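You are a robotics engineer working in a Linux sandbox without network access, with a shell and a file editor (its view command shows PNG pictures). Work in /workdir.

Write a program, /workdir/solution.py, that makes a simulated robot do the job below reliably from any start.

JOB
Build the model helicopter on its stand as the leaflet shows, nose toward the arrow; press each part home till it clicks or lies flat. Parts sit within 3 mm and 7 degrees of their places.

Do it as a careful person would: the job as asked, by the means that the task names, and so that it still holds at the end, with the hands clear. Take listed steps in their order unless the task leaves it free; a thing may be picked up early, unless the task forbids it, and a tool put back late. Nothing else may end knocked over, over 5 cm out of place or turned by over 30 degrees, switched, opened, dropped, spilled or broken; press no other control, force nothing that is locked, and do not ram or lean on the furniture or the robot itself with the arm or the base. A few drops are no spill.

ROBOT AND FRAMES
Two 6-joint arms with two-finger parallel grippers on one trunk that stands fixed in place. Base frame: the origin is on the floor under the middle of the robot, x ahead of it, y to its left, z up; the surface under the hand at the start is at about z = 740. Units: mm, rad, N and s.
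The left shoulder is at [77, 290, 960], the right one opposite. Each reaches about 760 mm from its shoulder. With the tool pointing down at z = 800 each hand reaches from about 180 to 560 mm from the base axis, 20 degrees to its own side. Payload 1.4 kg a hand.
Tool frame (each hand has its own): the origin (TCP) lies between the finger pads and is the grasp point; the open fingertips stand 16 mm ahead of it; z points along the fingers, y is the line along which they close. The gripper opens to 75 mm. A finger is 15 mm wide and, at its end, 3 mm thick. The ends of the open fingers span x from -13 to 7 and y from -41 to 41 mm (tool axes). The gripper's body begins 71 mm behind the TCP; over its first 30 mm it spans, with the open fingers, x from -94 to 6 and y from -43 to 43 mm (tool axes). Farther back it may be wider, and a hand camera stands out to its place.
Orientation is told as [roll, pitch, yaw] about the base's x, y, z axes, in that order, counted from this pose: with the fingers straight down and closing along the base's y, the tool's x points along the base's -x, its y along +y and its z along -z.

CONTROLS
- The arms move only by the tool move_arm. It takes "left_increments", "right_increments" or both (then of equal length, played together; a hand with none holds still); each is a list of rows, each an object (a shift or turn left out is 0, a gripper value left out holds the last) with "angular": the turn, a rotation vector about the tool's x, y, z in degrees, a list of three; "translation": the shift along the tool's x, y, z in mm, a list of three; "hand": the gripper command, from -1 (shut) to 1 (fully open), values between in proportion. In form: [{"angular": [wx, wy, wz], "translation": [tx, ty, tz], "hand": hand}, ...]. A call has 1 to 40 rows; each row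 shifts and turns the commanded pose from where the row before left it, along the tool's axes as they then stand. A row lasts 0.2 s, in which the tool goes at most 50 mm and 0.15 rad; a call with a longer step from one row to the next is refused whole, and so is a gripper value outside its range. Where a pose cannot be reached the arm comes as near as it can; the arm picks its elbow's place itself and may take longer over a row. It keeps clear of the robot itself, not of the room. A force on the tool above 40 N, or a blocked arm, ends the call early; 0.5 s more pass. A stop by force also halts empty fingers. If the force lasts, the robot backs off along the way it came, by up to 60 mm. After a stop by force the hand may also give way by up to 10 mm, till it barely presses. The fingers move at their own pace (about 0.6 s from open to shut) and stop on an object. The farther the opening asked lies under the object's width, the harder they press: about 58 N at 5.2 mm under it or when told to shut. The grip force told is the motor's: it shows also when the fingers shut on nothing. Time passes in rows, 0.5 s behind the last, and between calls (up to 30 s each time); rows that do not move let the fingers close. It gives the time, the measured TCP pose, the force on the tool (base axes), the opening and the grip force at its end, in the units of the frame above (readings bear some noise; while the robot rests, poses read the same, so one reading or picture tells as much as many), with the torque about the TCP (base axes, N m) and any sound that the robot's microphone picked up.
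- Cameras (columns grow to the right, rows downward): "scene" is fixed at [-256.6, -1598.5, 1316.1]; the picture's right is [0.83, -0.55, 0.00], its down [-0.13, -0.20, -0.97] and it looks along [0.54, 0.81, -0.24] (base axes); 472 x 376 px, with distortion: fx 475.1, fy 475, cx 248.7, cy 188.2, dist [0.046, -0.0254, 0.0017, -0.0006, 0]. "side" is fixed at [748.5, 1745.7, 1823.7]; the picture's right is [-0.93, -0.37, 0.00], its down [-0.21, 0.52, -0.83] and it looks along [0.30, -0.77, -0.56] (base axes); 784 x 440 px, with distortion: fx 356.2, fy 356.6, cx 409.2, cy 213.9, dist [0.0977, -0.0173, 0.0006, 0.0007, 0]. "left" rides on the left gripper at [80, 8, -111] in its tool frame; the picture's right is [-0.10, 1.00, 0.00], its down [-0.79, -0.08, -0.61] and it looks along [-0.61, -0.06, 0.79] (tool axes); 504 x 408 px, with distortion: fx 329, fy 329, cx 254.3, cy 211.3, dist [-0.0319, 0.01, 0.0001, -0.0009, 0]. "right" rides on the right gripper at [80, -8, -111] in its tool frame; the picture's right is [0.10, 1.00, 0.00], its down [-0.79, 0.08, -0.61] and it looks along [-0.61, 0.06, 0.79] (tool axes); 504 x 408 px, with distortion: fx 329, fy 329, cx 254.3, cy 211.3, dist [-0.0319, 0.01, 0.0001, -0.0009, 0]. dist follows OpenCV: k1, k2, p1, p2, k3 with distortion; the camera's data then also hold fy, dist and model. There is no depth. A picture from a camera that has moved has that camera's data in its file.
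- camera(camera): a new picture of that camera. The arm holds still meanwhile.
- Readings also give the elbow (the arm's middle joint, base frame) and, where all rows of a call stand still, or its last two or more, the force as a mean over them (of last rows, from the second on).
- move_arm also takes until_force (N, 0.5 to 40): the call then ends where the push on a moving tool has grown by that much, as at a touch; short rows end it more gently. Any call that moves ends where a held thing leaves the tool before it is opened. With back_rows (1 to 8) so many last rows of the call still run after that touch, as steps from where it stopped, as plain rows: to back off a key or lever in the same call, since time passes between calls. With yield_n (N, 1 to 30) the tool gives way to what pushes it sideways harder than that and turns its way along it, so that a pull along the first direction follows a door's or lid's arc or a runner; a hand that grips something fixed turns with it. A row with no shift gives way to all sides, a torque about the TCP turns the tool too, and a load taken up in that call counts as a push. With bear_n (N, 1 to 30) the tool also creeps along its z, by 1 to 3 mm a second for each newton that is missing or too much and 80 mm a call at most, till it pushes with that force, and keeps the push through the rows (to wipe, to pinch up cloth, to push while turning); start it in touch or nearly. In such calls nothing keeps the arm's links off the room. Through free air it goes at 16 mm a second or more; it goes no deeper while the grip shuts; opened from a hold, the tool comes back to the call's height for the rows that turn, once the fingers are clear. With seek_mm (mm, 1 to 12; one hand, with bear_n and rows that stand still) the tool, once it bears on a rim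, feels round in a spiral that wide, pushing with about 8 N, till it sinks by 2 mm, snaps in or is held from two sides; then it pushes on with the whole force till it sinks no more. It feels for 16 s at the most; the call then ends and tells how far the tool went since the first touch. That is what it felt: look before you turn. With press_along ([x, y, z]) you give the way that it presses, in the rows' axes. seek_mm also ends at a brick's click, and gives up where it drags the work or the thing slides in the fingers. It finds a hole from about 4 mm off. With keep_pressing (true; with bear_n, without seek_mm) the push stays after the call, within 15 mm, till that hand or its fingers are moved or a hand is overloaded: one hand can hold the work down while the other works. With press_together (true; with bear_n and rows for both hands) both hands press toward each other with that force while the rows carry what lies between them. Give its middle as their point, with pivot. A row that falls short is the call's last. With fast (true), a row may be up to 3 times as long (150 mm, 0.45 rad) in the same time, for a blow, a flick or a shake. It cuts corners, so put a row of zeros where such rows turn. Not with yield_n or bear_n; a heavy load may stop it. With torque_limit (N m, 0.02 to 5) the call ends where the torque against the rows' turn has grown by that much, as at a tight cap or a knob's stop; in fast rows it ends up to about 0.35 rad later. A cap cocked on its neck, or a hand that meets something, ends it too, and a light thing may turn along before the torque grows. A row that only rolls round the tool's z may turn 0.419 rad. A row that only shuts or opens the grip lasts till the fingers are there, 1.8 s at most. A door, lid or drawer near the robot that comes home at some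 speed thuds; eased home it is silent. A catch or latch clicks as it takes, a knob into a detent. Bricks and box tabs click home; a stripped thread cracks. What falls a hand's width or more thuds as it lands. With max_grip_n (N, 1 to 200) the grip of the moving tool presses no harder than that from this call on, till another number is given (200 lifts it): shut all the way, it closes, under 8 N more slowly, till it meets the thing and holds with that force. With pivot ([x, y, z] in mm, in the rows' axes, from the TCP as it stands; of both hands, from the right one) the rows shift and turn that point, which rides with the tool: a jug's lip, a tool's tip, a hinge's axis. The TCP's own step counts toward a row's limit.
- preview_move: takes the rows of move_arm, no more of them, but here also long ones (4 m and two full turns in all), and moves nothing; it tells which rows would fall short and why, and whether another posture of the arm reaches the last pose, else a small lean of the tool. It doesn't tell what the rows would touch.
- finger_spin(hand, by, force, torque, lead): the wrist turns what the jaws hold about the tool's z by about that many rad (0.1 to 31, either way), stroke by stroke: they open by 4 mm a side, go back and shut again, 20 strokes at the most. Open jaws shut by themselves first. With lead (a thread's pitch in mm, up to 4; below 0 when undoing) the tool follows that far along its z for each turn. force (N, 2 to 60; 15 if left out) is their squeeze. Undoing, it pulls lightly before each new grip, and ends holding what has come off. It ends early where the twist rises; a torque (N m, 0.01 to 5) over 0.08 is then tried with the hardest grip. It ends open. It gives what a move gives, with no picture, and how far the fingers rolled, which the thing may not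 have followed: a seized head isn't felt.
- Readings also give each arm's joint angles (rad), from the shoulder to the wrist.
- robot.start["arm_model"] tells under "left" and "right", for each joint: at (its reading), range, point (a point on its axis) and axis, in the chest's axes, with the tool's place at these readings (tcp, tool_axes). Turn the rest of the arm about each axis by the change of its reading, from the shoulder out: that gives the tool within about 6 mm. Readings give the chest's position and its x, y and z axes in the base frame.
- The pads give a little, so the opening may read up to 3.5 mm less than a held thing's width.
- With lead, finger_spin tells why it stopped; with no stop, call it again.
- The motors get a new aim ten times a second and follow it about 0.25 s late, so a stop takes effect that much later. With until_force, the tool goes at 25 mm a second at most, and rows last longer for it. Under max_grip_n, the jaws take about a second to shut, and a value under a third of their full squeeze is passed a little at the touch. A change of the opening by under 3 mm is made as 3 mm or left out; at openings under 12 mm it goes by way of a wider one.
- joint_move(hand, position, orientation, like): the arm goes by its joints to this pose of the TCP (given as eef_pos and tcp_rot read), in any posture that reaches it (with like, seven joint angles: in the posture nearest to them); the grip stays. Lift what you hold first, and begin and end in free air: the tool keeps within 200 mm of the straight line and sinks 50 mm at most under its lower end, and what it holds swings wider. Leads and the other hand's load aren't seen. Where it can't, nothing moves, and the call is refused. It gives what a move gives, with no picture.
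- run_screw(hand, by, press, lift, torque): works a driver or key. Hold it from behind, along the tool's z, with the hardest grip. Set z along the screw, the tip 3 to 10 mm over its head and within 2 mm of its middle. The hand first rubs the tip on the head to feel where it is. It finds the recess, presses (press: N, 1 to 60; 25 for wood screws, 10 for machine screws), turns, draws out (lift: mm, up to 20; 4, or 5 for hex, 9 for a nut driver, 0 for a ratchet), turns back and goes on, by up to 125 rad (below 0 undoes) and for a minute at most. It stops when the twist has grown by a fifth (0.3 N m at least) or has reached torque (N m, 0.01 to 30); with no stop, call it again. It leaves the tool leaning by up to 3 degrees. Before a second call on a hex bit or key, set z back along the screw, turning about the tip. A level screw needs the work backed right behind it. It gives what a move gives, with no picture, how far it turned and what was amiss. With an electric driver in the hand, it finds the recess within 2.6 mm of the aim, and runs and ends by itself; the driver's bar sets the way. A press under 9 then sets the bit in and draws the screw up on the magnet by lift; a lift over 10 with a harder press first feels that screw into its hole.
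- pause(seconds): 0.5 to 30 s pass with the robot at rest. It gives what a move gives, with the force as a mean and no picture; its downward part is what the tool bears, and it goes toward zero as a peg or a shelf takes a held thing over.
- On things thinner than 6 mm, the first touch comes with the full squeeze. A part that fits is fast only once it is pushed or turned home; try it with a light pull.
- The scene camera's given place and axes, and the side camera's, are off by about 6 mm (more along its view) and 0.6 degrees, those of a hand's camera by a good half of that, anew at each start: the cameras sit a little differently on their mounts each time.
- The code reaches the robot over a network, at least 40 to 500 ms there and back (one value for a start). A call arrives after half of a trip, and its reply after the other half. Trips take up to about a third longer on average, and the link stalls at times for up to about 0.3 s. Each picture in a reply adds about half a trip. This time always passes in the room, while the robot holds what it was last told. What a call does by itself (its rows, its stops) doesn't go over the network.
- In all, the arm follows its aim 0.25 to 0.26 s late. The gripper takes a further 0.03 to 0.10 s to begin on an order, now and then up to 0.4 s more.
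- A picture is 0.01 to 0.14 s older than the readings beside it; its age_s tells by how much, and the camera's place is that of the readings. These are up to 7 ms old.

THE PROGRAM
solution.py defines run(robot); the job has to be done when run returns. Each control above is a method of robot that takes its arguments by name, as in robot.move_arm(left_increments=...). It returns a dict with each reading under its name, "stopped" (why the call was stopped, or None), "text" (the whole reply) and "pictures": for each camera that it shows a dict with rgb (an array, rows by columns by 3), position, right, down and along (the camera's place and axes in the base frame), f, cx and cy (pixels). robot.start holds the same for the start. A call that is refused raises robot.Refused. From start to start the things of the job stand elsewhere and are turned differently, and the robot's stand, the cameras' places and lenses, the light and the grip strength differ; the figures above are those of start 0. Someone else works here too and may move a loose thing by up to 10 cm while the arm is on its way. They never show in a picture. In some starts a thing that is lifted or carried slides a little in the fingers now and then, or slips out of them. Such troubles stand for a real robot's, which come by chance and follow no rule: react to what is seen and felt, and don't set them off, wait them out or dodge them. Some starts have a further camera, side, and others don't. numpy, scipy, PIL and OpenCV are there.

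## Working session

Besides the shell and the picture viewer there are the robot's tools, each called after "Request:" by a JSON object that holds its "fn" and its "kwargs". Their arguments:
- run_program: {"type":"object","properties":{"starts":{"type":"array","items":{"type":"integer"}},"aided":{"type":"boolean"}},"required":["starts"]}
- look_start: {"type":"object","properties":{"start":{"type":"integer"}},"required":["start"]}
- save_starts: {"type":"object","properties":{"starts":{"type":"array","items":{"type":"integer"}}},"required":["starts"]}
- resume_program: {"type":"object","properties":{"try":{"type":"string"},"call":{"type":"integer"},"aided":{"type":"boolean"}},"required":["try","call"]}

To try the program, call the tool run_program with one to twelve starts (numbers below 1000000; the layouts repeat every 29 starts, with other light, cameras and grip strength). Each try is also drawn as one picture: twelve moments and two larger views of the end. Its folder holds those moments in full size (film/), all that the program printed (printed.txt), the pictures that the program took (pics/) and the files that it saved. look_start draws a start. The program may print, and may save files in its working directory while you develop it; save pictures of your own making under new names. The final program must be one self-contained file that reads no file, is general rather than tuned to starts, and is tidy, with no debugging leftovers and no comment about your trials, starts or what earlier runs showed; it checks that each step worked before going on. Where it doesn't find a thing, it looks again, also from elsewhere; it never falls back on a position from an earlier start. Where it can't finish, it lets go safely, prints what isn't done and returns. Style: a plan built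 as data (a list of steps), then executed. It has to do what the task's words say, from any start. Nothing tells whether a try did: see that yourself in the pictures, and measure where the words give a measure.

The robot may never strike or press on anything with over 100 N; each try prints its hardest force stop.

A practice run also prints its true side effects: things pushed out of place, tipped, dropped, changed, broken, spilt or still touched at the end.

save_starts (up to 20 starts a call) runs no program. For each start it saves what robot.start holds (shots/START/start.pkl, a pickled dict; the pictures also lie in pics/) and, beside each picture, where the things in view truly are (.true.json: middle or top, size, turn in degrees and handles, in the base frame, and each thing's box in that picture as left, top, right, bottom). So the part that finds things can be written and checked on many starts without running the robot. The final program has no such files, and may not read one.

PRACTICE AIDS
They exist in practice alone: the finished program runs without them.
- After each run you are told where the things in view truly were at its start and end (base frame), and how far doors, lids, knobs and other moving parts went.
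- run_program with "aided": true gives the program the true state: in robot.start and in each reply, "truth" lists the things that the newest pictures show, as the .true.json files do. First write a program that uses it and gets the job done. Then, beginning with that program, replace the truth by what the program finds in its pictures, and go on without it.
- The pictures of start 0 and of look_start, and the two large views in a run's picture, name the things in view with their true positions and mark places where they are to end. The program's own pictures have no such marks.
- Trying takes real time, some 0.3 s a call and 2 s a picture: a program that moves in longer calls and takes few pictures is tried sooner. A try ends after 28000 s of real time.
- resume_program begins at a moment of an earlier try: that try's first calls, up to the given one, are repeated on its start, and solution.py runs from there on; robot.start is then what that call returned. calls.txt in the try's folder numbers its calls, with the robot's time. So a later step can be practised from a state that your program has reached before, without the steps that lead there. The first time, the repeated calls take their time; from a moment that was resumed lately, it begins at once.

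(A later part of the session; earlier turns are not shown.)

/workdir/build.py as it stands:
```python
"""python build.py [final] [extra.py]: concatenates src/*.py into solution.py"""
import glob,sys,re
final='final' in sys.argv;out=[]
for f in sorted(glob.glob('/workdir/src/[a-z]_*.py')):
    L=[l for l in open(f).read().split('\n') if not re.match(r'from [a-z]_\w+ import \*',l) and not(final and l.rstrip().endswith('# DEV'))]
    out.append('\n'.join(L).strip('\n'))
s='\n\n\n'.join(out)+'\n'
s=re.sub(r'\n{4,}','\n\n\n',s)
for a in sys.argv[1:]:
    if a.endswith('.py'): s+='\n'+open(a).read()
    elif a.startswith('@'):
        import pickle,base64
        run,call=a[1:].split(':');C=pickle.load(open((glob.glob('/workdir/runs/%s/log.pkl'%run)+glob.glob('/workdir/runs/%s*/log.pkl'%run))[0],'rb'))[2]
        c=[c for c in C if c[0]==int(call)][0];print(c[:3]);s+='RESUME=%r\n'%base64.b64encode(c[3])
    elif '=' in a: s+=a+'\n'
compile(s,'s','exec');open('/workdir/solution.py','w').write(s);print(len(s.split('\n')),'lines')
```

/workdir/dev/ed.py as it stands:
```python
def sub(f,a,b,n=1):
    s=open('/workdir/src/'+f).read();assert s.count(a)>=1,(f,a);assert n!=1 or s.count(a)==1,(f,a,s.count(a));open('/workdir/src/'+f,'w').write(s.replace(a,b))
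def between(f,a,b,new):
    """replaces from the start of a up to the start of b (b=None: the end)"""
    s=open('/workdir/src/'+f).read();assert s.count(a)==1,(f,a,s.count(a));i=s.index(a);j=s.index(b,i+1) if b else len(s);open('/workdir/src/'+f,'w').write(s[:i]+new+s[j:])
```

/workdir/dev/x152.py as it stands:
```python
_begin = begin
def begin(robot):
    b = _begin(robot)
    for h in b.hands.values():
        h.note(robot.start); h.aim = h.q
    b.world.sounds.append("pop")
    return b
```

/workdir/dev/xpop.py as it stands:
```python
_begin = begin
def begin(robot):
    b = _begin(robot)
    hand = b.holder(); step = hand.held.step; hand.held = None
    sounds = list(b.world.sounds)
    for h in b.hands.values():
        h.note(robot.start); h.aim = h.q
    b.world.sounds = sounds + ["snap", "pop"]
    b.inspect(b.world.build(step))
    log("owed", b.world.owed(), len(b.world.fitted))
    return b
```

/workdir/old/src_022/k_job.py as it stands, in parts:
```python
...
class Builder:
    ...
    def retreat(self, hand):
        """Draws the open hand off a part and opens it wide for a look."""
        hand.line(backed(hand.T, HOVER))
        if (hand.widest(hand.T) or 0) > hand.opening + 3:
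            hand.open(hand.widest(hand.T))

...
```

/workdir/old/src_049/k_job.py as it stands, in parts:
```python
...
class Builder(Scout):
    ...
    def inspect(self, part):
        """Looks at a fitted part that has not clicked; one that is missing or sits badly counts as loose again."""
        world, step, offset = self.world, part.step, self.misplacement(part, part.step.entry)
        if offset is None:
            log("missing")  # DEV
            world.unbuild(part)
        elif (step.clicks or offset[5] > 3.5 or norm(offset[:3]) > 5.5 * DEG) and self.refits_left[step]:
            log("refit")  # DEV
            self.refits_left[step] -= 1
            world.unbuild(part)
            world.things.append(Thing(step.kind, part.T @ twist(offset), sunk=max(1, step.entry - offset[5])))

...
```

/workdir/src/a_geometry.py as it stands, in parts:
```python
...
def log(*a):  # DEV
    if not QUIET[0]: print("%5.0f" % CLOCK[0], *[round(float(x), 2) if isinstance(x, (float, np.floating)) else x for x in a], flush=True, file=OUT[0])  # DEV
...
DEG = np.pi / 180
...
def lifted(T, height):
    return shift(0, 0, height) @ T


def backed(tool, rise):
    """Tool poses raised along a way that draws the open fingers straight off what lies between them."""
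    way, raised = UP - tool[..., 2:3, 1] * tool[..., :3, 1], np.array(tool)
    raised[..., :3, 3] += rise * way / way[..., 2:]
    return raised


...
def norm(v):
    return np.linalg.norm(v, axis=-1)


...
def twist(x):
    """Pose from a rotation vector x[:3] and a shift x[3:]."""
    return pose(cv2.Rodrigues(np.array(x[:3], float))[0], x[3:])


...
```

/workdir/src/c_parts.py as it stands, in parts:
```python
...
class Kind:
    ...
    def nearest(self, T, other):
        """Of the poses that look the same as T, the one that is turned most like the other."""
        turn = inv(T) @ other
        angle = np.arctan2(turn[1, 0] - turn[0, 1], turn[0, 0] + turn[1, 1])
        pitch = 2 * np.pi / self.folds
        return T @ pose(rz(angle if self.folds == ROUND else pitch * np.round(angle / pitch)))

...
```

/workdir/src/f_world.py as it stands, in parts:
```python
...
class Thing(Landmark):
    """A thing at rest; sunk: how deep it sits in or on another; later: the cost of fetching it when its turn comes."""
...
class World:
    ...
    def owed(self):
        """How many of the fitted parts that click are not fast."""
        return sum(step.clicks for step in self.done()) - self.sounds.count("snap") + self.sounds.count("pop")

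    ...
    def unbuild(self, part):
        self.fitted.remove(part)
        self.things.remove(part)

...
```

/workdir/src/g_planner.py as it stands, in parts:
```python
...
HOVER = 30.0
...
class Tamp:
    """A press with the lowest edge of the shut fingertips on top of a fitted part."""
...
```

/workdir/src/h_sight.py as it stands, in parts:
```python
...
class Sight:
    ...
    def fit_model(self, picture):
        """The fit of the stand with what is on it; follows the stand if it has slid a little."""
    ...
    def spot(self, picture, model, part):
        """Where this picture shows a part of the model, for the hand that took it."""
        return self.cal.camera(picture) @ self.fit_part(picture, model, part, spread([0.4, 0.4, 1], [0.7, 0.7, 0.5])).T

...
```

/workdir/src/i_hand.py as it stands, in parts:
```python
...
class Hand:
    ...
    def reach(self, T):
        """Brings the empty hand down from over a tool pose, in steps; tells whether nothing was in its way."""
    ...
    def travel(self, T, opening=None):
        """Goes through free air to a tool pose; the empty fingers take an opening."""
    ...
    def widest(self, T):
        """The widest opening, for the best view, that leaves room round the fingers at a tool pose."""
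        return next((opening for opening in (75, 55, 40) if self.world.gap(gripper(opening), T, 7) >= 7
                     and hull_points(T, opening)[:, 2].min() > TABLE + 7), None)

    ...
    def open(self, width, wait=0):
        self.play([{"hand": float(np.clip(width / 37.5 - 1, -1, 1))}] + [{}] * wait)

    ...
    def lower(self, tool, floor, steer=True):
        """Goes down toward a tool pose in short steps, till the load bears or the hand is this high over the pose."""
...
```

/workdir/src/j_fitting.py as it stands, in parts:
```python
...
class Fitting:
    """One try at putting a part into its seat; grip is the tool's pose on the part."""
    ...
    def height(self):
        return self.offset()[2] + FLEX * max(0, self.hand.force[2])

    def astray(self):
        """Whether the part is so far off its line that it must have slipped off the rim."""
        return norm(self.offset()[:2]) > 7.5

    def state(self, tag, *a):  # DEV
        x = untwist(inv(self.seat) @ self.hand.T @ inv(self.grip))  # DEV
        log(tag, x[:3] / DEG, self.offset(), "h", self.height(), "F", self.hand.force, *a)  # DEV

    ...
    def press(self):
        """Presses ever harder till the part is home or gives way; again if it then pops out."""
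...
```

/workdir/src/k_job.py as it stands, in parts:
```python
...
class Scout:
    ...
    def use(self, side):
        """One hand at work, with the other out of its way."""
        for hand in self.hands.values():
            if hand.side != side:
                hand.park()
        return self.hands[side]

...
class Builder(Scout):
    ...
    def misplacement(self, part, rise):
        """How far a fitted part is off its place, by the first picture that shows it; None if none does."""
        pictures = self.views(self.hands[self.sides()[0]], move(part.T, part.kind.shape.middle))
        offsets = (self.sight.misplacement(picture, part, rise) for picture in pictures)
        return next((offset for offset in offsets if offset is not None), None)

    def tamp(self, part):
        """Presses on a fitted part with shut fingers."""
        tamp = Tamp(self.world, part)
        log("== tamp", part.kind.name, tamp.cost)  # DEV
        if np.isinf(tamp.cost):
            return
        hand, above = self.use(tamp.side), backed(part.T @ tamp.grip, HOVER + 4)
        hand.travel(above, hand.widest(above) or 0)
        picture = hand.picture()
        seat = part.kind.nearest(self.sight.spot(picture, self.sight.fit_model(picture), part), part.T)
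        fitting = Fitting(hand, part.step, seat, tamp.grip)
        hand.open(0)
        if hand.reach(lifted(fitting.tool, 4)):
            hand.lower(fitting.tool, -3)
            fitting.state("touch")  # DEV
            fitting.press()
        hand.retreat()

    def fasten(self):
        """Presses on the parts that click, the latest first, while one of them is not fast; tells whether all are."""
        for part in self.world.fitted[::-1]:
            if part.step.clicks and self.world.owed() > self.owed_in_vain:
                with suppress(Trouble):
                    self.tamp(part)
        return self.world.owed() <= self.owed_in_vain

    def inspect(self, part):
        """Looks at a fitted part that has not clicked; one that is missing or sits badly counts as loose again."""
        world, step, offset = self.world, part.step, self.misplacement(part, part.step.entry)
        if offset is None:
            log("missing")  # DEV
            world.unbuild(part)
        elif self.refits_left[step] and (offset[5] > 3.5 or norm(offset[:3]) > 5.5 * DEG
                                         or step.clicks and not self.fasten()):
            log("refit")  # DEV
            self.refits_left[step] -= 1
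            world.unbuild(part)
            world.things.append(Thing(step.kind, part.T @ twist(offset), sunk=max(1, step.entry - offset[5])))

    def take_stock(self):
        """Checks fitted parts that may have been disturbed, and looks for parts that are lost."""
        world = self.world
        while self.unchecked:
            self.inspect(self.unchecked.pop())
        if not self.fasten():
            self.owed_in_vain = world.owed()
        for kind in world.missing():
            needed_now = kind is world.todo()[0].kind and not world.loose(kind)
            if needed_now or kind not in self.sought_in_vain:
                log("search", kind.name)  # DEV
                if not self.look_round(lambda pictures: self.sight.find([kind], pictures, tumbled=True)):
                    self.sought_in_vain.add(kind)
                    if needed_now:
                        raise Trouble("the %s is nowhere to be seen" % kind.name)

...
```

```bash
cd /workdir && grep -v "CHECK" runs/053_start51/log.txt | cut -c1-125 | head -120
```

```text
  778    > heard: pop
  778    > heard: pop
  778    model [ 0.2 -0.2 -0.7 -1.7 -0.2  0.2] q 0.69 1992
  778    locate receiver [-0.1  1.   1.8 -2.3  2.9  2.1] q 0.68 106
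  778 RESULT receiver [-0.1  1.   1.8 -2.3  2.9  2.1] q 0.69 0.68 106
  778 == tamp receiver 0.07
  794    model [ 0.1 -0.3 -0.8 -2.7 -0.3 -0.2] q 0.67 1430
  794    locate receiver [ 0.2 -0.   0.  -0.3 -1.4  0.4] q 0.27 72
  811 down [-0.8  0.3 -1.8] None [ 1.8 -1.   2.5]
  811 touch [-0.1 -0.2 -0.1] [ 0.9 -0.3  5.8] h 6.42 F [ 1.8 -1.   2.5]
  816 press 8 [-1.4 -1.2 -0.7] [ 5.9 -7.1  1. ] h 3.19 F [ 2.5 -1.7  8.9]
  818 press 13 [-1.6 -0.  -1. ] [  4.  -10.9 -13.9] h -11.78 F [ 1.7 -1.7  8.5]
  820 relaxed [-1.6 -0.4 -1.1] [  5.3 -12.7 -12. ] h -11.49 F [ 0.9 -0.9  2. ]
  822 == tamp motor 0.0
  835    model [-0.3 -0.  -0.7 -0.9  0.3 -0.1] q 0.64 1770
  835    locate motor [ 0.1 -0.1 -0.  -0.6 -0.1 -0. ] q 0.54 64
  847 down [ 0.5  0.  -0.7] None [-0.3  0.4 -0.4]
  850 touch [-0.1  0.  -0. ] [ 0.4 -0.8  1.3] h 2.13 F [ 1.6 -0.2  3.3]
  855 press 8 [ 0.6  0.2 -0.1] [-0.3  2.  -0.6] h 1.51 F [-0.9  0.4  8.3]
  857 press 13 [0.6 0.1 0.1] [-0.7  2.1 -1.8] h 1.46 F [ 0.8 -0.7 13.2]
  859 press 18 [ 0.6 -0.   0.1] [-0.9  2.2 -2.8] h 1.65 F [ 0.5 -0.2 17.9]
  862 press 23 [1.3 0.4 0. ] [-2.6  3.4 -5.4] h 0.22 F [ 0.5 -0.2 22.6]
  864 press 28 [1.8 0.6 0.2] [ -3.4   5.5 -10.4] h -3.71 F [-0.7  0.  26.8]
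  867 press 32 [1.9 0.6 0.2] [ -3.7   6.1 -12.1] h -4.06 F [ 0.3 -0.5 32.2]
  869 press 35 [ 1.8  0.5 -0. ] [ -3.3   6.3 -12.6] h -3.95 F [ 0.1 -0.3 34.6]
  875 relaxed [0.4 0.1 0.1] [-0.1  0.1  1.8] h 1.78 F [-2.5  1.2  0. ]
  879 == tamp motor 0.0
  883    model [-0.1  0.  -0.8 -2.2 -1.5 -0. ] q 0.69 1469
  883    locate motor [-0.   0.1 -0.   0.5  0.3  0.1] q 0.73 64
  896 down [ 0.1  0.2 -0. ] None [-0.1  0.1 -0.1]
  899 touch [-0.   0.1 -0.1] [ 0.1 -0.7  0.9] h 1.47 F [ 1.5 -1.1  2.1]
  903 press 8 [ 0.1 -0.  -0.2] [ 0.4 -0.3 -0.3] h 1.36 F [-2.1  1.3  6.7]
  905 press 13 [ 0.3 -0.1 -0.4] [ 0.8  0.7 -1.6] h 1.8 F [-0.9  0.4 13.5]
  908 press 18 [ 0.4 -0.2 -0.4] [ 0.3  0.7 -2.5] h 2.04 F [-0.1 -0.6 18.3]
  910 press 23 [ 0.4 -0.3 -0.5] [ 0.2  0.5 -3.5] h 2.4 F [ 0.8 -1.1 23.7]
  912 press 28 [ 0.8  0.  -0.4] [-1.2  2.4 -5.5] h 1.48 F [ 0.8 -0.5 27.8]
  914 press 32 [ 1.2  0.1 -0.7] [-2.2  3.  -9.7] h -2.11 F [ 0.4 -0.9 30.4]
  916 press 35 [ 1.3 -0.1 -0.5] [ -1.7   3.2 -10.9] h -2.01 F [ 0.9 -0.8 35.4]
  922 relaxed [ 0.  -0.5 -0.8] [-0.3 -0.7  1.1] h 1.4 F [ 1.1 -0.9  1. ]
  925 == tamp frame 0.0
  929    model [-0.3 -0.1 -0.5 -0.5  0.8  0.1] q 0.65 1770
  929    locate frame [ 0.5 -0.4 -0.1 -0.1  0.4  0. ] q 0.65 884
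  942 down [ 0.2  0.2 -0.2] None [0.3 0.2 0.8]
  945 touch [ 0.  -0.1  0. ] [ 0.6 -0.5  1.4] h 2.21 F [0.3 0.1 3.1]
  949 press 8 [ 0.4 -0.  -0.2] [0.3 1.6 0. ] h 2.03 F [ 0.6 -0.5  8.1]
  952 press 13 [ 0.5 -0.  -0.3] [ 0.3  1.6 -1.3] h 2.28 F [ 0.6 -0.4 14.1]
  954 press 18 [ 0.6 -0.1 -0.3] [ 0.   1.7 -1.9] h 2.35 F [-0.6  0.1 17.1]
  956 press 23 [ 1.   0.2 -0.2] [-1.8  3.8 -4.5] h 1.33 F [ 0.1 -0.4 23.4]
  959 press 28 [ 1.3  0.4 -0.3] [-2.7  4.8 -7.1] h -0.42 F [-0.4  0.  26.5]
  961 press 32 [ 1.7  0.7 -0.2] [ -4.    6.1 -10.9] h -3.1 F [-0.   0.  31.1]
  963 press 35 [ 1.9  0.4 -0.2] [ -4.1   6.2 -11.6] h -2.7 F [-1.   0.4 35.8]
  970 relaxed [-0.1 -0.1 -0.7] [ 0.  -0.8  2. ] h 2.02 F [-0.7  0.4 -0.3]
  973 == tamp landing gear inf
  973 refit
  973 owed 0 4
  973 == receiver l+8w21 l+10w21
  998 down [-0.6  0.2 -0.5] None [-1.1  0.9 -0. ]
  999 shut [-2.   2.  -3.4] width 17.1 21.5 [-0.8  0.4  0.2]
  999 grip [ 0.8 -0.3  0.8 -3.6 -2.2 -2.8] q 0.44 62 [(np.float64(0.33), 64), (np.float64(0.44), 62)]
 1002 == receiver l+10w17
 1008    held q 0.23 0.3 83 [ 1.5 -0.7  0.8  3.3 -0.5  7.3]
 1014    held q 0.24 0.37 82 [ 0.9 -0.5  0.9  3.6 -0.4  7.1]
 1014 slid
 1014 == receiver l+10w17 l+10w21 l+10w21
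 1024    held q 0.43 0.44 95 [ 0.5 -0.4  0.5 -1.9 -0.2  2.9]
 1030    held q 0.42 0.4 94 [ 0.2 -1.5  0.5 -1.6 -0.3  2.8]
 1034 set down [ -0.1  -0.7 -10.2] None [-0.1  0.1  0.1]
 1038 not there
 1038 find receiver 0.26 0.13 0.14 0.47 0.64 0.65 0.44 0.28 0.38 0.34 [383.5 254.6 747.8]
 1038 == receiver l-39w21 l+50w21 l+10w15 l+10w15
 1055    > the left forearm leant on something, up to 4 N
 1057    > the left forearm leant on something, up to 5 N
 1058    > the left forearm leant on something, up to 5 N
 1061    > the left forearm leant on something, up to 5 N
 1061 down [-2.8  0.3 -1. ] None [ 2.4 -0.4  5.4]
 1063    > the left forearm leant on something, up to 5 N
 1064    > the left forearm leant on something, up to 6 N
 1064 shut [-1.5 -0.2 -1.3] width 21.1 21.5 [ 2.3 -0.4  3.3]
 1064 grip [-0.2 -0.5 -0.3  1.  -0.1 -0.8] q 0.63 65 [(np.float64(0.63), 65), (np.float64(0.63), 64)]
 1066    > the left forearm leant on something, up to 6 N
 1066 == receiver l+50w21 l+10w15 l+10w15
 1077    held q 0.7 0.83 64 [-0.6 -3.1  0.5  2.1 -0.  -2.6]
 1087 set down [-2.7  1.3 -0.9] None [-0.1  0.2 -0.4]
 1091 == receiver l+10w15 l+10w15
 1112 down [ 0.2 -0.4 -1.1] None [-0.2 -0.   0.2]
 1114 shut [ 0.7 -0.7 -0.7] width 15.0 15.5 [0.2 0.1 0.8]
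 1114 grip [ 0.1  0.2 -0.4  0.9  0.  -0.7] q 0.76 77 [(np.float64(0.76), 77), (np.float64(0.79), 77)]
 1116 == receiver l+9w15
 1125    held q 0.62 0.66 77 [ 1.1 -1.4 -0.4  0.3  0.  -0.2]
 1125    model [ 0.1 -0.2 -0.8 -2.8 -1.8  0. ] q 0.73 1712
 1125 stand moved
 1125    locate frame [-0.4  0.2 -0.4 -0.1 -0.1  0.1] q 0.74 812
 1136 land [0.3 0.2 0. ] [ 0.5 -1.2  5.5] h 6.32 F [ 1.1 -0.9  3.4]
 1138 leg [0.  0.5 0.2] [0.4 2.  5.2] h 5.87 F [ 2.  -1.6  2.8] [-1.   2.3] drag 0.8 push 2.1
 1141 leg [-0.1 -0.3  0.2] [-0.9 -3.2  5.3] h 5.94 F [-0.4  0.8  2.4] [ 0.2 -2.5] drag 0.9 push 1.73
 1143 leg [-0.2  0.1  0.1] [0.9 3.  5.2] h 5.78 F [-0.5 -0.9  2.2] [0.7 2.4] drag 0.81 push 1.58
 1145 leg [-0.   0.   0.2] [-1.1 -0.9  5.6] h 6.15 F [1.4 0.4 2.2] [-1.5 -2. ] drag 0.73 push 1.55
 1147 leg [-0.5 -0.   0.1] [1.4 3.4 5.4] h 5.47 F [-2.8  0.3  0.5] [2.1 1.4] drag 0.87 push 1.49
 1149 leg [-0.   0.1  0. ] [-1.6 -0.4  1.8] h 2.32 F [ 3.8 -0.9  2. ] [-2.4 -0.6] drag 0.79 push 2.31
 1151 low [-0.2  0.3  0.3] [-0.2  1.4  1.5] h 2.07 F [-1.8  1.3  2.4]
 1154 slide [-0.3  0.4  0.4] [-0.4  1.8  0.7] h 2.34 F [-1.1  0.6  6.6]
 1157 press 8 [-0.3  0.5  0.4] [-0.3  2.2  0.4] h 2.25 F [-1.2  0.1  7.4]
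 1159    > heard: snap
 1159 press 13 [-0.6  0.4  0.5] [-0.9  2.  -2. ] h 1.06 F [ 0.2 -0.1 12.1]
 1162 relaxed [-0.5  0.8  0.7] [-0.2  1.6  0.8] h 1.06 F [-1.   0.6  0.9]
```

```bash
cd /workdir && python - <<'E'
import glob,re,collections
import numpy as np
num=r'(-?[\d.]+)'
R=collections.defaultdict(list);lat=collections.defaultdict(list)
for f in sorted(glob.glob('runs/0[2-5]*/log.txt')):
    if int(f[5:8])<26: continue
    lines=open(f).read().split('\n');snap=False;P=[]
    for l in lines:
        if ' == ' in l: snap=False;P=[];kind=l.split('== ')[1][:5]
        if 'heard: snap' in l:
            snap=True
            for force,d in P: lat[force].append((d,kind,f[5:-8]))
        if 'heard: pop' in l: snap=False
        m=re.match(r'\s*\d+ press (\d+) \[.*?\] \[\s*(\S+)\s+(\S+)\s+(\S+?)\s*\]',l)
        if m: P.append((int(m[1]),np.hypot(float(m[2]),float(m[3]))))
        m=re.match(r'\s*\d+ RESULT ([a-z ]+) \[(.*?)\]',l)
        if m and snap:
            o=np.array(m[2].split(),float);R[m[1]].append(np.linalg.norm(o[3:]))
for k,v in R.items(): print(k,len(v),np.percentile(v,[50,90,100]).round(1))
for k in sorted(lat): print(k,len(lat[k]),[(round(d,1),a,b) for d,a,b in sorted(lat[k])[-3:]])
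E
grep -c "leant" runs/0[345]*/log.txt | grep -v ":0"; grep -h "leant" runs/0[345]*/log.txt | sed 's/^ *[0-9]* *//' | sort | uniq -c | sort -rn | head
```

```text
motor 75 [1.2 1.9 3.1]
receiver 37 [2.2 2.9 5.3]
main shaft 36 [0.8 2.2 4.1]
canopy 35 [1.2 2.4 2.8]
tail boom 34 [2.4 3.8 5.7]
flybar 29 [1.  1.8 2.4]
landing gear 36 [0.9 1.4 1.9]
frame 36 [0.3 0.5 1.3]
lower rotor 30 [1.2 2.6 4.1]
upper rotor 30 [2.8 3.6 3.7]
8 590 [(np.float64(3.8), 'flyba', '043_start76'), (np.float64(3.9), 'landi', '038_start57'), (np.float64(5.9), 'main ', '038_start41')]
13 405 [(np.float64(5.5), 'main ', '038_start41'), (np.float64(5.7), 'canop', '031_start27'), (np.float64(6.8), 'landi', '047_start135')]
18 10 [(np.float64(3.8), 'main ', '047_start128'), (np.float64(3.8), 'main ', '042_start65'), (np.float64(5.6), 'main ', '038_start41')]
23 8 [(np.float64(4.8), 'main ', '047_start128'), (np.float64(5.4), 'canop', '028_start16'), (np.float64(6.8), 'main ', '038_start41')]
28 2 [(np.float64(6.3), 'main ', '042_start65'), (np.float64(7.2), 'canop', '028_start16')]
runs/043_start84/log.txt:1
runs/053_start51/log.txt:7
      4 > the left forearm leant on something, up to 5 N
      2 > the left forearm leant on something, up to 6 N
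      1 > the right forearm leant on something, up to 8 N
      1 > the left forearm leant on something, up to 4 N
```

```bash
cd /workdir && python - <<'E'
import sys; sys.path.insert(0,'dev')
from ed import *
between('k_job.py','    def tamp(self, part):','    def take_stock(self):','''    def tamp(self, part):
        """Presses on a fitted part with shut fingers if they feel it to be down in its seat; tells whether they did."""
        tamp = Tamp(self.world, part)
        log("== tamp", part.kind.name, tamp.cost)  # DEV
        if np.isinf(tamp.cost):
            return False
        hand, above = self.use(tamp.side), backed(part.T @ tamp.grip, HOVER + 8)
        hand.travel(above, hand.widest(above) or 0)
        picture = hand.picture()
        seat = part.kind.nearest(self.sight.spot(picture, self.sight.fit_model(picture), part), part.T)
        fitting = Fitting(hand, part.step, seat, tamp.grip)
        hand.open(0)
        if hand.reach(lifted(fitting.tool, 8)):
            hand.lower(fitting.tool, -3)
            fitting.state("touch")  # DEV
            if fitting.height() < 4.2:
                fitting.press()
        hand.retreat()
        return fitting.pressed

    def fasten(self):
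        """While a part that clicks is not fast, presses on such parts in turn, the latest first."""
        for part in self.world.fitted[::-1]:
            if part.step.clicks and self.world.owed() > self.owed_in_vain:
                with suppress(Trouble):
                    self.tamp(part)
        self.owed_in_vain = max(0, self.world.owed())

    def inspect(self, part):
        """Looks at a fitted part that has not clicked; one that is missing or sits badly counts as loose again."""
        world, step, offset = self.world, part.step, self.misplacement(part, part.step.entry)
        if offset is None:
            log("missing")  # DEV
            world.unbuild(part)
        elif self.refits_left[step] and (offset[5] > 3.5 or norm(offset[:3]) > 5.5 * DEG
                                         or step.clicks and not self.tamp(part)):
            log("refit")  # DEV
            self.refits_left[step] -= 1
            world.unbuild(part)
            world.things.append(Thing(step.kind, part.T @ twist(offset), sunk=max(1, step.entry - offset[5])))

''')
sub('k_job.py','''        if not self.fasten():
            self.owed_in_vain = world.owed()
''','''        self.fasten()
''')
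E
python build.py dev/xpop.py @038_start51:342 STEPS=5
```

```text
(342, 4, True)
2644 lines
```

Request:
{"fn": "resume_program", "kwargs": {"try": "038_start51", "call": 362}}

```text
start 51: the program ran to its end; ended at 1059 s after 124 calls; force stops 0; side effects: none; picture: runs/054_start51/film.png
truly, at the start (base frame, mm): building stand middle [395.0, 27.0, 749.0], turned 8.0 degrees; flight battery middle [637.0, 401.0, 749.0], turned -162.0 degrees; swashplate middle [638.0, -348.0, 746.0], turned -111.0 degrees; lower rotor middle [676.0, 129.0, 747.0], turned -94.0 degrees; rotor spacer middle [463.0, -97.0, 749.0], turned -85.0 degrees; upper rotor middle [678.0, -216.0, 747.0], turned 179.0 degrees; landing gear middle [413.0, 190.0, 757.0], turned -172.0 degrees; helicopter frame middle [608.0, 207.0, 758.0], turned -90.0 degrees; motor middle [341.0, -228.0, 749.0], turned -1.0 degrees; motor middle [432.0, -291.0, 749.0], turned 176.0 degrees; main shaft middle [513.0, -322.0, 756.0], turned -138.0 degrees; receiver middle [421.0, -225.0, 749.0], turned -109.0 degrees; tail boom middle [419.0, -145.0, 757.0], turned 1.0 degrees; canopy middle [517.0, 363.0, 761.0], turned 176.0 degrees; flybar middle [575.0, -86.0, 749.0], turned 135.0 degrees; shaft block middle [622.0, -280.0, 755.0], turned -90.0 degrees
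truly, at the end (base frame, mm): building stand middle [428.0, 28.0, 749.0], turned 7.0 degrees; flight battery middle [637.0, 401.0, 749.0], turned -162.0 degrees; swashplate middle [638.0, -348.0, 746.0], turned -111.0 degrees; lower rotor middle [676.0, 129.0, 747.0], turned -94.0 degrees; rotor spacer middle [463.0, -97.0, 749.0], turned -85.0 degrees; upper rotor middle [678.0, -216.0, 747.0], turned 179.0 degrees; landing gear middle [428.0, 28.0, 769.0], turned -173.0 degrees; helicopter frame middle [423.0, 28.0, 798.0], turned 6.0 degrees; motor middle [457.0, 31.0, 806.0], turned -83.0 degrees; motor middle [400.0, 25.0, 806.0], turned 143.0 degrees; main shaft middle [513.0, -322.0, 756.0], turned -138.0 degrees; receiver middle [489.0, 36.0, 799.0], turned -174.0 degrees; tail boom middle [419.0, -145.0, 757.0], turned 1.0 degrees; canopy middle [517.0, 363.0, 761.0], turned 176.0 degrees; flybar middle [333.0, -390.0, 749.0], turned 30.0 degrees; dust cover middle [315.0, -750.0, 779.0], turned -90.0 degrees
Not done: fit the battery; fit the main shaft; fit the canopy; fit the tail boom; fit the swashplate; fit the lower rotor; fit the spacer; fit the upper rotor; fit the flybar; press home a part that has not clicked
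128 MB, cpu 4, time 1059, calls 466, pictures 6
```

```bash
cd /workdir && grep -v "CHECK" runs/054_start51/log.txt | cut -c1-125 | head -40; python build.py dev/xpop.py @043_start71:215 STEPS=3
```

```text
  778    > heard: pop
  778    > heard: pop
  778    model [ 0.2 -0.2 -0.7 -1.7 -0.2  0.2] q 0.69 1994
  778    locate receiver [-0.1  1.1  1.7 -2.3  2.9  2. ] q 0.68 106
  778 RESULT receiver [-0.1  1.1  1.7 -2.3  2.9  2. ] q 0.69 0.68 106
  778 == tamp receiver 0.07
  794    model [ 0.1 -0.3 -0.8 -2.9 -0.7 -0.2] q 0.67 1417
  794 stand moved
  794    locate receiver [ 0.1 -0.   0.1 -0.4 -1.5  0.5] q 0.28 70
  807 down [ 0.8 -0.5 -0.9] None [-1.4  1.1  0.3]
  814 touch [-1.3 -1.5 -0.3] [ 7.7 -5.5  2.9] h 3.51 F [ 1.1 -0.5  2.4]
  819 press 8 [-1.4 -0.5 -1. ] [  4.8  -7.9 -13.8] h -11.97 F [-0.8  0.5  7.3]
  822 press 13 [-1.3 -0.4 -1. ] [  4.5  -6.9 -15.4] h -11.96 F [ 1.  -1.5 13.7]
  824 press 18 [-1.2 -0.2 -1.3] [  3.7  -7.9 -16.5] h -12.19 F [-0.4 -0.  17.2]
  826 press 23 [-0.7  0.1 -1.3] [  2.   -6.8 -19.3] h -13.45 F [ 0.4 -0.8 23.6]
  829 press 28 [-0.5 -0.  -1.3] [  1.6  -5.9 -21.9] h -15.11 F [ 0.4 -0.7 27.1]
  831 press 32 [-0.3  0.2 -1.4] [  0.2  -5.9 -26.1] h -18.34 F [ 1.  -0.9 31.2]
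  838 relaxed [-0.8 -2.2 -1.8] [  8.   -8.9 -11.7] h -11.49 F [ 0.3 -0.8  1. ]
  841 owed 1 5
  841 == tamp receiver 0.04
  844    model [ 0.1 -0.2  0.1  1.7  1.5 -0.3] q 0.66 1472
  844    locate receiver [-0.   0.1  0.   0.9  0.1 -0.1] q 0.31 72
  859 down [-0.3  0.  -0.2] None [-2.4  1.5 -0.5]
  865 touch [-0.1 -0.2 -0.2] [0.8 0.2 4.9] h 5.82 F [ 0.2 -0.6  3.8]
  868 == tamp motor 0.0
  880    model [-0.2 -0.1  0.2  2.9  2.4  0.1] q 0.63 1748
  880 stand moved
  880    locate motor [ 0.1 -0.  -0.  -0.5 -0.1 -0.1] q 0.62 62
  896 down [-0.5 -0.1  0.6] None [ 0.4 -0.2 -0.5]
  903 touch [-0.   0.1  0.2] [-0.1 -0.6  1.1] h 1.78 F [0.6 0.1 2.8]
  907 press 8 [0.3 0.  0.2] [ 0.5  1.1 -0.3] h 1.4 F [-0.6  0.5  7. ]
  910 press 13 [ 0.5 -0.1  0.4] [ 0.4  2.2 -2. ] h 1.58 F [ 0.5 -0.6 14.3]
  912 press 18 [ 0.5 -0.1  0.4] [ 0.1  2.5 -2.7] h 1.39 F [-0.8  0.1 16.3]
  915 press 23 [1.1 0.3 0.2] [-2.3  3.9 -5.6] h 0.27 F [-0.2 -0.1 23.4]
  917 press 28 [1.3 0.5 0.3] [-3.9  4.6 -9. ] h -2.2 F [ 0.2 -0.6 27.3]
  919 press 32 [1.5 0.6 0.3] [ -4.    5.8 -11.7] h -3.97 F [-0.3 -0.3 30.9]
  921 press 35 [1.7 0.7 0.2] [ -4.5   5.4 -12.8] h -3.97 F [ 0.6 -0.5 35.5]
  928 relaxed [-0.4 -0.3  0.1] [ 0.2 -0.4  1.3] h 1.82 F [ 1.6 -0.2  2.2]
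  931 == tamp motor 0.0
  948    model [ 0.  -0.2 -0.  -2.2 -2.4  0.3] q 0.71 1604
(215, 3, True)
2644 lines
```

Request:
{"fn": "resume_program", "kwargs": {"try": "043_start71", "call": 237}}

```text
start 71: the program ran to its end; ended at 573 s after 23 calls; force stops 0; side effects: none; picture: runs/055_start71/film.png
truly, at the start (base frame, mm): building stand middle [422.0, -118.0, 749.0], turned -76.0 degrees; flight battery middle [512.0, 356.0, 749.0], turned 13.0 degrees; swashplate middle [617.0, -161.0, 746.0], turned -118.0 degrees; lower rotor middle [621.0, 34.0, 747.0], turned -91.0 degrees; rotor spacer middle [479.0, -277.0, 749.0], turned -167.0 degrees; upper rotor middle [657.0, -330.0, 747.0], turned 101.0 degrees; landing gear middle [447.0, 97.0, 757.0], turned -80.0 degrees; helicopter frame middle [554.0, 108.0, 758.0], turned -88.0 degrees; motor middle [523.0, -211.0, 749.0], turned 81.0 degrees; motor middle [557.0, -299.0, 749.0], turned 16.0 degrees; main shaft middle [271.0, -238.0, 756.0], turned 63.0 degrees; receiver middle [513.0, -461.0, 749.0], turned -124.0 degrees; tail boom middle [343.0, -406.0, 757.0], turned -140.0 degrees; canopy middle [314.0, 114.0, 761.0], turned 143.0 degrees; flybar middle [570.0, -123.0, 749.0], turned -90.0 degrees; shaft block middle [572.0, -380.0, 755.0], turned -90.0 degrees
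truly, at the end (base frame, mm): building stand middle [422.0, -118.0, 749.0], turned -76.0 degrees; flight battery middle [512.0, 356.0, 749.0], turned 13.0 degrees; swashplate middle [617.0, -161.0, 746.0], turned -118.0 degrees; lower rotor middle [621.0, 34.0, 747.0], turned -91.0 degrees; rotor spacer middle [479.0, -277.0, 749.0], turned -167.0 degrees; upper rotor middle [657.0, -330.0, 747.0], turned 101.0 degrees; landing gear middle [422.0, -118.0, 769.0], turned -76.0 degrees; helicopter frame middle [421.0, -114.0, 798.0], turned -75.0 degrees; motor middle [414.0, -90.0, 806.0], turned 140.0 degrees; motor middle [429.0, -146.0, 806.0], turned -177.0 degrees; main shaft middle [271.0, -238.0, 756.0], turned 63.0 degrees; receiver middle [513.0, -461.0, 749.0], turned -124.0 degrees; tail boom middle [343.0, -406.0, 757.0], turned -140.0 degrees; canopy middle [314.0, 114.0, 761.0], turned 143.0 degrees; flybar middle [507.0, -84.0, 749.0], turned -94.0 degrees; shaft block middle [572.0, -380.0, 755.0], turned -90.0 degrees
Not done: fit the receiver; fit the battery; fit the main shaft; fit the canopy; fit the tail boom; fit the swashplate; fit the lower rotor; fit the spacer; fit the upper rotor; fit the flybar
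128 MB, cpu 3, time 572, calls 238, pictures 2
```

```bash
cd /workdir && grep -v "CHECK" runs/055_start71/log.txt | cut -c1-125 | head -40
```

```text
  515    model [-0.1 -0.3  0.6 -0.9  0.8  0.1] q 0.64 1221
  515    locate motor [ 0.1 -0.6  0.1 -0.2  0.5 -0.1] q 0.77 70
  515 RESULT motor [ 0.1 -0.6 -0.  -0.2  0.5 -0.1] q 0.64 0.77 70
  515 == tamp motor 0.0
  539    model [-0.  -0.1  0.5 -0.5 -1.1 -0.1] q 0.72 1640
  539    locate motor [-0.  -0.2  0.  -0.7  0.4  0.3] q 0.69 65
  549 down [0.9 0.6 0.3] None [-1.  -0.1 -0.2]
  553 touch [ 0.4 -0.3  0.2] [ 2.2 -0.   1.9] h 2.76 F [2.5 1.3 3.6]
  557 press 8 [ 0.2 -0.2  0.4] [ 0.9 -0.3 -0.1] h 1.78 F [-0.3 -0.3  7.5]
  559 press 13 [ 0.3 -0.3  0.3] [ 1.1 -0.2 -1.3] h 2.43 F [ 2.1  1.3 14.8]
  560    > heard: snap
  560 press 18 [ 0.4 -0.2  0.5] [ 1.1  0.9 -2.8] h 1.34 F [ 0.1  0.5 16.6]
  563 relaxed [ 0.8 -0.5  0.6] [ 2.3 -0.6  0.4] h 0.78 F [-0.6 -0.1  1.6]
  566 owed 0 4
```

```bash
cd /workdir && python - <<'E'
import sys; sys.path.insert(0,'dev')
from ed import *
sub('k_job.py','''        elif self.refits_left[step] and (offset[5] > 3.5 or norm(offset[:3]) > 5.5 * DEG
                                         or step.clicks and not self.tamp(part)):
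''','''        elif (step.clicks or offset[5] > 3.5 or norm(offset[:3]) > 5.5 * DEG) and self.refits_left[step]:
''')
sub('k_job.py','''"""Presses on a fitted part with shut fingers if they feel it to be down in its seat; tells whether they did."""''','''"""Presses on a fitted part with shut fingers, if they feel it to be down in its seat."""''')
sub('k_job.py','''        if np.isinf(tamp.cost):
            return False
''','''        if np.isinf(tamp.cost):
            return
''')
sub('k_job.py','''            if fitting.height() < 4.2:
                fitting.press()
        hand.retreat()
        return fitting.pressed
''','''            if fitting.height() < 4.2 and not fitting.astray():
                fitting.press()
        hand.retreat()
''')
E
diff <(cat old/src_049/[cfgijk]_*.py) <(cat src/[cfgijk]_*.py) | grep -v "# DEV" | cut -c1-140 | head -190; python build.py dev/xpop.py @038_start51:342 STEPS=5
```

```text
41c41,42
<     reversible: whether it has the same shape upside down.
---
>     reversible: whether it has the same shape upside down. crown: the x at which a finger can press on its top.
>     steepest: the most degrees that the fingers may lean when they fit it.
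44,45c45,47
<     def __init__(self, name, solids, folds=1, pinches=(), lies=(np.eye(3),), perches=(), reversible=False):
<         self.name, self.shape, self.folds, self.reversible = name, Shape(solids), folds, reversible
---
>     def __init__(self, name, solids, folds=1, pinches=(), lies=(np.eye(3),), perches=(), reversible=False, crown=0,
>                  steepest=90):
>         self.name, self.shape, self.folds, self.reversible, self.crown = name, Shape(solids), folds, reversible, crown
49c51
<                        p.cost + 0.12 * (depth - 5), p.fits)
---
>                        p.cost + 0.12 * (depth - 5), p.fits and abs(lean) <= steepest)
181c183
<                                           ((5, 0, 30), 13.8, headings(*range(0, 360, 30)), 1.5, True)])
---
>                                           ((5, 0, 30), 13.8, headings(*range(0, 360, 30)), 1.5, True)], crown=5)
193c195
<              (ry(105 * DEG),))
---
>              (ry(105 * DEG),), steepest=60)
200c202
<               perches=[ry(105 * DEG)])
---
>               perches=[ry(105 * DEG)], crown=16)
311c313,314
<     It also remembers grips that failed, tool poses that a hand could not get to, and things that were not really there.
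---
>     It also remembers the clicks heard (a snap as a part goes home, a pop as one comes loose), grips that failed,
>     tool poses that a hand could not get to, and things that were not really there.
317c320
<         self.clicks, self.mishaps, self.blocked, self.illusions = 0, [], [], []
---
>         self.sounds, self.mishaps, self.blocked, self.illusions = [], [], [], []
342a346,349
>     def owed(self):
>         """How many of the fitted parts that click are not fast."""
>         return sum(step.clicks for step in self.done()) - self.sounds.count("snap") + self.sounds.count("pop")
> 
598a606,628
> class Tamp:
>     """A press with the lowest edge of the shut fingertips on top of a fitted part."""
> 
>     def __init__(self, world, part):
>         shape, above = gripper(0), np.array([part.kind.crown, 0, 200])
>         top = above - part.kind.shape.hit(above, -UP[None])[0][0] * UP
>         grips = np.array([pose(rz(heading * DEG) @ ry(lean * DEG) @ FINGERS_DOWN, top)
>                           @ shift(5 * np.sign(lean), 0, -16)
>                           for heading, lean in product(range(0, 360, 20), range(-40, 41, 10))])
>         tools = part.T @ grips
>         cost = (np.arccos(-grips[:, 2, 2].clip(-1, 1)) / 0.5) ** 2 + world.crowding(hull_points(tools, 0.0))
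>         costs = np.array([cost + world.strain(side, tools, backed(tools, HOVER)) for side in SIDE])
>         self.cost = np.inf
>         for hand, k in zip(*np.unravel_index(costs.argsort(axis=None), costs.shape)):
>             if costs[hand, k] >= self.cost:
>                 break
>             gap = 5 if part.kind.shape.gap(shape, lifted(grips[k], 3), 1) > 0 else 0
>             for height in (4, HOVER / 2, HOVER):
>                 gap = world.gap(shape, backed(tools[k], height), gap, part)
>             if costs[hand, k] + tightness(gap) < self.cost:
>                 self.cost, self.side, self.grip = costs[hand, k] + tightness(gap), list(SIDE)[hand], grips[k]
> 
> 
708c738
<         self.world.clicks += heard.count("snap") - heard.count("pop")
---
>         self.world.sounds += re.findall("snap|pop", heard)
970c1000,1004
<     """One try at putting the held part into its seat."""
---
>     """One try at putting a part into its seat; grip is the tool's pose on the part."""
> 
>     def __init__(self, hand, step, seat, grip):
>         self.hand, self.step, self.seat, self.grip, self.tool = hand, step, seat, grip, seat @ grip
>         self.earlier_sounds, self.pressed = len(hand.world.sounds), False
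972,974c1006,1007
<     def __init__(self, hand, step, seat):
<         self.hand, self.step, self.seat, self.tool = hand, step, seat, seat @ hand.held.grip
<         self.clicks, self.pressed = hand.world.clicks, False
---
>     def sounds(self):
>         return self.hand.world.sounds[self.earlier_sounds:]
977c1010
<         return (self.hand.T @ inv(self.hand.held.grip) - self.seat)[:3, 3]
---
>         return (self.hand.T @ inv(self.grip) - self.seat)[:3, 3]
987c1020
---
1038c1071
<             return self.hand.world.clicks > self.clicks
---
>             return self.sounds()[-1:] == ["snap"]
1042,1044c1075,1076
<         """Presses ever harder till the part is home and all due clicks are heard; again if it then pops out."""
<         hand, world = self.hand, self.hand.world
<         self.pressed, due = True, sum(step.clicks for step in world.done() + (self.step,))
---
>         """Presses ever harder till the part is home or gives way; again if it then pops out."""
>         hand, self.pressed = self.hand, True
1046a1079
>             floor = min(self.height() - 5.5, -4.5)
1050,1051c1083,1084
<                 home, clicks = self.home(), world.clicks
<                 if home and clicks >= due or self.height() < -4.5 or hand.stopped:
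---
>                 home, heard = self.home(), len(self.sounds())
>                 if home or self.height() < floor or hand.stopped:
1055c1088
<             if world.clicks >= clicks:
---
>             if "pop" not in self.sounds()[heard:]:
1057c1090
<         return home
---
>         return "snap" in self.sounds() if self.step.clicks else home
1236c1269
<         self.sought_in_vain, self.unchecked = set(), []
---
>         self.sought_in_vain, self.unchecked, self.owed_in_vain = set(), [], 0
1357c1390
<         fitting = Fitting(hand, step, seat)
---
>         fitting = Fitting(hand, step, seat, held.grip)
1372c1405
<         if not (step.clicks and world.clicks > fitting.clicks):
---
>         if not (step.clicks and fitting.home()):
1391a1425,1451
>     def tamp(self, part):
>         """Presses on a fitted part with shut fingers, if they feel it to be down in its seat."""
>         tamp = Tamp(self.world, part)
>         if np.isinf(tamp.cost):
>             return
>         hand, above = self.use(tamp.side), backed(part.T @ tamp.grip, HOVER + 8)
>         hand.travel(above, hand.widest(above) or 0)
>         picture = hand.picture()
>         seat = part.kind.nearest(self.sight.spot(picture, self.sight.fit_model(picture), part), part.T)
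>         fitting = Fitting(hand, part.step, seat, tamp.grip)
>         hand.open(0)
>         if hand.reach(lifted(fitting.tool, 8)):
>             hand.lower(fitting.tool, -3)
>             if fitting.height() < 4.2 and not fitting.astray():
>                 fitting.press()
>         hand.retreat()
> 
>     def fasten(self):
>         """While a part that clicks is not fast, presses on such parts in turn, the latest first."""
>         for part in self.world.fitted[::-1]:
>             if part.step.clicks and self.world.owed() > self.owed_in_vain:
>                 with suppress(Trouble):
>                     self.tamp(part)
>         self.owed_in_vain = max(0, self.world.owed())
> 
1408a1469
>         self.fasten()
1534d1594
<         loose = self.world.clicks < sum(step.clicks for step in self.world.done())
1537c1597
<                 + ["press home a part that has not clicked"] * loose
---
>                 + ["press home a part that has not clicked"] * (self.world.owed() > 0)
1553a1614
>         builder.fasten()
(342, 4, True)
2642 lines
```

Request:
{"fn": "resume_program", "kwargs": {"try": "038_start51", "call": 362}}

```text
start 51: the program ran to its end; ended at 914 s after 65 calls; force stops 0; side effects: none; picture: runs/056_start51/film.png
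truly, at the start (base frame, mm): building stand middle [395.0, 27.0, 749.0], turned 8.0 degrees; flight battery middle [637.0, 401.0, 749.0], turned -162.0 degrees; swashplate middle [638.0, -348.0, 746.0], turned -111.0 degrees; lower rotor middle [676.0, 129.0, 747.0], turned -94.0 degrees; rotor spacer middle [463.0, -97.0, 749.0], turned -85.0 degrees; upper rotor middle [678.0, -216.0, 747.0], turned 179.0 degrees; landing gear middle [413.0, 190.0, 757.0], turned -172.0 degrees; helicopter frame middle [608.0, 207.0, 758.0], turned -90.0 degrees; motor middle [341.0, -228.0, 749.0], turned -1.0 degrees; motor middle [432.0, -291.0, 749.0], turned 176.0 degrees; main shaft middle [513.0, -322.0, 756.0], turned -138.0 degrees; receiver middle [421.0, -225.0, 749.0], turned -109.0 degrees; tail boom middle [419.0, -145.0, 757.0], turned 1.0 degrees; canopy middle [517.0, 363.0, 761.0], turned 176.0 degrees; flybar middle [575.0, -86.0, 749.0], turned 135.0 degrees; shaft block middle [622.0, -280.0, 755.0], turned -90.0 degrees
truly, at the end (base frame, mm): building stand middle [428.0, 28.0, 749.0], turned 7.0 degrees; flight battery middle [637.0, 401.0, 749.0], turned -162.0 degrees; swashplate middle [638.0, -348.0, 746.0], turned -111.0 degrees; lower rotor middle [676.0, 129.0, 747.0], turned -94.0 degrees; rotor spacer middle [463.0, -97.0, 749.0], turned -85.0 degrees; upper rotor middle [678.0, -216.0, 747.0], turned 179.0 degrees; landing gear middle [428.0, 28.0, 769.0], turned -173.0 degrees; helicopter frame middle [423.0, 28.0, 798.0], turned 6.0 degrees; motor middle [457.0, 31.0, 806.0], turned -83.0 degrees; motor middle [400.0, 25.0, 806.0], turned 142.0 degrees; main shaft middle [513.0, -322.0, 756.0], turned -138.0 degrees; receiver middle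 [488.0, 35.0, 797.0], turned -174.0 degrees; tail boom middle [419.0, -145.0, 757.0], turned 1.0 degrees; canopy middle [517.0, 363.0, 761.0], turned 176.0 degrees; flybar middle [333.0, -390.0, 749.0], turned 30.0 degrees; dust cover middle [315.0, -750.0, 779.0], turned -90.0 degrees
Not done: fit the battery; fit the main shaft; fit the canopy; fit the tail boom; fit the swashplate; fit the lower rotor; fit the spacer; fit the upper rotor; fit the flybar
132 MB, cpu 4, time 914, calls 407, pictures 7
```

```bash
cd /workdir && grep "==\|heard\|refit\|owed" runs/056_start51/log.txt | cut -c1-125 | head -20; python build.py dev/x152.py @050_start152:583 STEPS=8
```

```text
  778    > heard: pop
  778    > heard: pop
  778 refit
  778 owed 0 4
  778 == receiver l+8w21 l+10w21
  813 == receiver l+10w21
  857 == receiver l+11w21
  899    > heard: snap
(583, 7, False)
2638 lines
```

Request:
{"fn": "resume_program", "kwargs": {"try": "049_start152", "call": 494}}

```text
start 152: the program ran to its end; ended at 1090 s after 107 calls; force stops 0; side effects: none; picture: runs/057_start152/film.png
truly, at the start (base frame, mm): building stand middle [475.0, 40.0, 749.0], turned -90.0 degrees; flight battery middle [572.0, 435.0, 749.0], turned 61.0 degrees; swashplate middle [584.0, -139.0, 746.0], turned 14.0 degrees; lower rotor middle [621.0, 115.0, 747.0], turned -88.0 degrees; rotor spacer middle [645.0, -260.0, 749.0], turned 28.0 degrees; upper rotor middle [473.0, -372.0, 747.0], turned 85.0 degrees; landing gear middle [361.0, 261.0, 757.0], turned 111.0 degrees; helicopter frame middle [547.0, 256.0, 758.0], turned -83.0 degrees; motor middle [450.0, -135.0, 749.0], turned 74.0 degrees; motor middle [343.0, -314.0, 749.0], turned 169.0 degrees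; main shaft middle [280.0, -181.0, 756.0], turned -152.0 degrees; receiver middle [628.0, -61.0, 749.0], turned 19.0 degrees; tail boom middle [324.0, 77.0, 757.0], turned 147.0 degrees; canopy middle [355.0, 409.0, 761.0], turned -140.0 degrees; flybar middle [565.0, -6.0, 749.0], turned -86.0 degrees; shaft block middle [572.0, -230.0, 755.0], turned -90.0 degrees
truly, at the end (base frame, mm): building stand middle [474.0, 41.0, 749.0], turned -90.0 degrees; flight battery middle [474.0, 115.0, 798.0], turned -90.0 degrees; swashplate middle [584.0, -139.0, 746.0], turned 14.0 degrees; lower rotor middle [621.0, 115.0, 747.0], turned -88.0 degrees; rotor spacer middle [645.0, -260.0, 749.0], turned 28.0 degrees; upper rotor middle [473.0, -372.0, 747.0], turned 85.0 degrees; landing gear middle [474.0, 41.0, 769.0], turned 90.0 degrees; helicopter frame middle [474.0, 46.0, 798.0], turned -90.0 degrees; motor middle [474.0, 12.0, 806.0], turned -90.0 degrees; motor middle [474.0, 70.0, 806.0], turned 90.0 degrees; main shaft middle [474.0, 41.0, 846.0], turned -24.0 degrees; receiver middle [475.0, -19.0, 797.0], turned 90.0 degrees; tail boom middle [324.0, 77.0, 757.0], turned 147.0 degrees; canopy middle [473.0, 133.0, 810.0], turned -89.0 degrees; flybar middle [474.0, 422.0, 749.0], turned 59.0 degrees; dust cover middle [265.0, -700.0, 779.0], turned -90.0 degrees
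Not done: fit the tail boom; fit the swashplate; fit the lower rotor; fit the spacer; fit the upper rotor; fit the flybar
124 MB, cpu 4, time 1090, calls 690, pictures 8
```

```bash
cd /workdir && grep "==\|heard\|touch\|press" runs/057_start152/log.txt | cut -c1-125 | head -40
```

```text
  891 == tamp main shaft 0.49
  909 touch [ 0.3 -0.1 -0.2] [ 1.2 -0.2  1.9] h 2.74 F [ 1.8 -1.   3.4]
  913 press 8 [-0.1 -0.2 -0.6] [-1.  -0.6 -0.9] h 1.29 F [ 0.7 -0.7  8.7]
  915 press 13 [-0.1 -0.4 -0.5] [-1.8 -1.6 -2.1] h 1.13 F [ 0.8 -0.8 12.9]
  918 press 18 [-0.8 -0.2 -0.5] [-4.3 -1.  -3.8] h 0.64 F [ 0.3 -0.1 17.8]
  920 press 23 [-1.3  0.1 -0.6] [-7.4  0.3 -7.5] h -2.01 F [-0.4 -0.4 21.9]
  922 press 28 [-2.   0.4 -0.7] [-10.    0.4 -13.6] h -6.92 F [ 0.5 -0.8 26.8]
  931 == tamp receiver 0.0
  961 touch [-0.2  0.1  0.1] [-0.4 -0.2  1.3] h 2.04 F [0.4 0.  2.9]
  965 press 8 [-0.5 -0.2  0.1] [-1.8 -1.6 -0.9] h 1.05 F [-0.7 -0.1  7.9]
  967 press 13 [-0.5 -0.3  0.1] [-2.7 -1.7 -2.3] h 1.15 F [ 1.4  0.6 13.8]
  969 press 18 [-0.2 -0.2  0.1] [-2.6 -1.7 -3.1] h 1.46 F [ 1.   0.4 18.4]
  971 press 23 [-0.6 -0.4 -0. ] [-3.1 -2.4 -4.7] h 0.9 F [-0.8 -0.4 22.3]
  974 press 28 [-1.1 -0.7  0. ] [-5.6 -3.9 -8.6] h -1.85 F [ 0.9  0.5 27.2]
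  976 press 32 [-1.7 -1.2  0. ] [ -6.9  -4.7 -12.9] h -5.18 F [-0.4  0.7 30.9]
  984 == tamp motor 0.16
 1007 touch [ 0.1  0.  -0.1] [1.2 0.6 1.2] h 2.05 F [0.9 0.1 3.3]
 1011 press 8 [-0.1 -0.3  0.1] [ 0.6 -0.8 -1. ] h 0.86 F [-0.8 -0.4  7.4]
 1014    > heard: snap
 1014 press 13 [-0.2 -0.6 -0.1] [-0.7 -2.1 -2.8] h 0.59 F [ 0.9  0.3 13.6]
 1020 == canopy l-10w46 l-10w46
 1045 == canopy l-10w46
 1072 press 8 [-0.3 -0.2  0. ] [-2.  -0.7 -2.2] h -0.19 F [0.1 0.2 8.1]
 1074 press 13 [-0.7 -0.2  0.1] [-3.6 -0.6 -4.1] h -0.95 F [ 1.1  0.3 12.5]
 1076    > heard: snap
 1076 press 18 [-0.6 -0.1  0.2] [-3.4 -0.  -6.6] h -2.42 F [ 1.4 -0.8 16.6]
```

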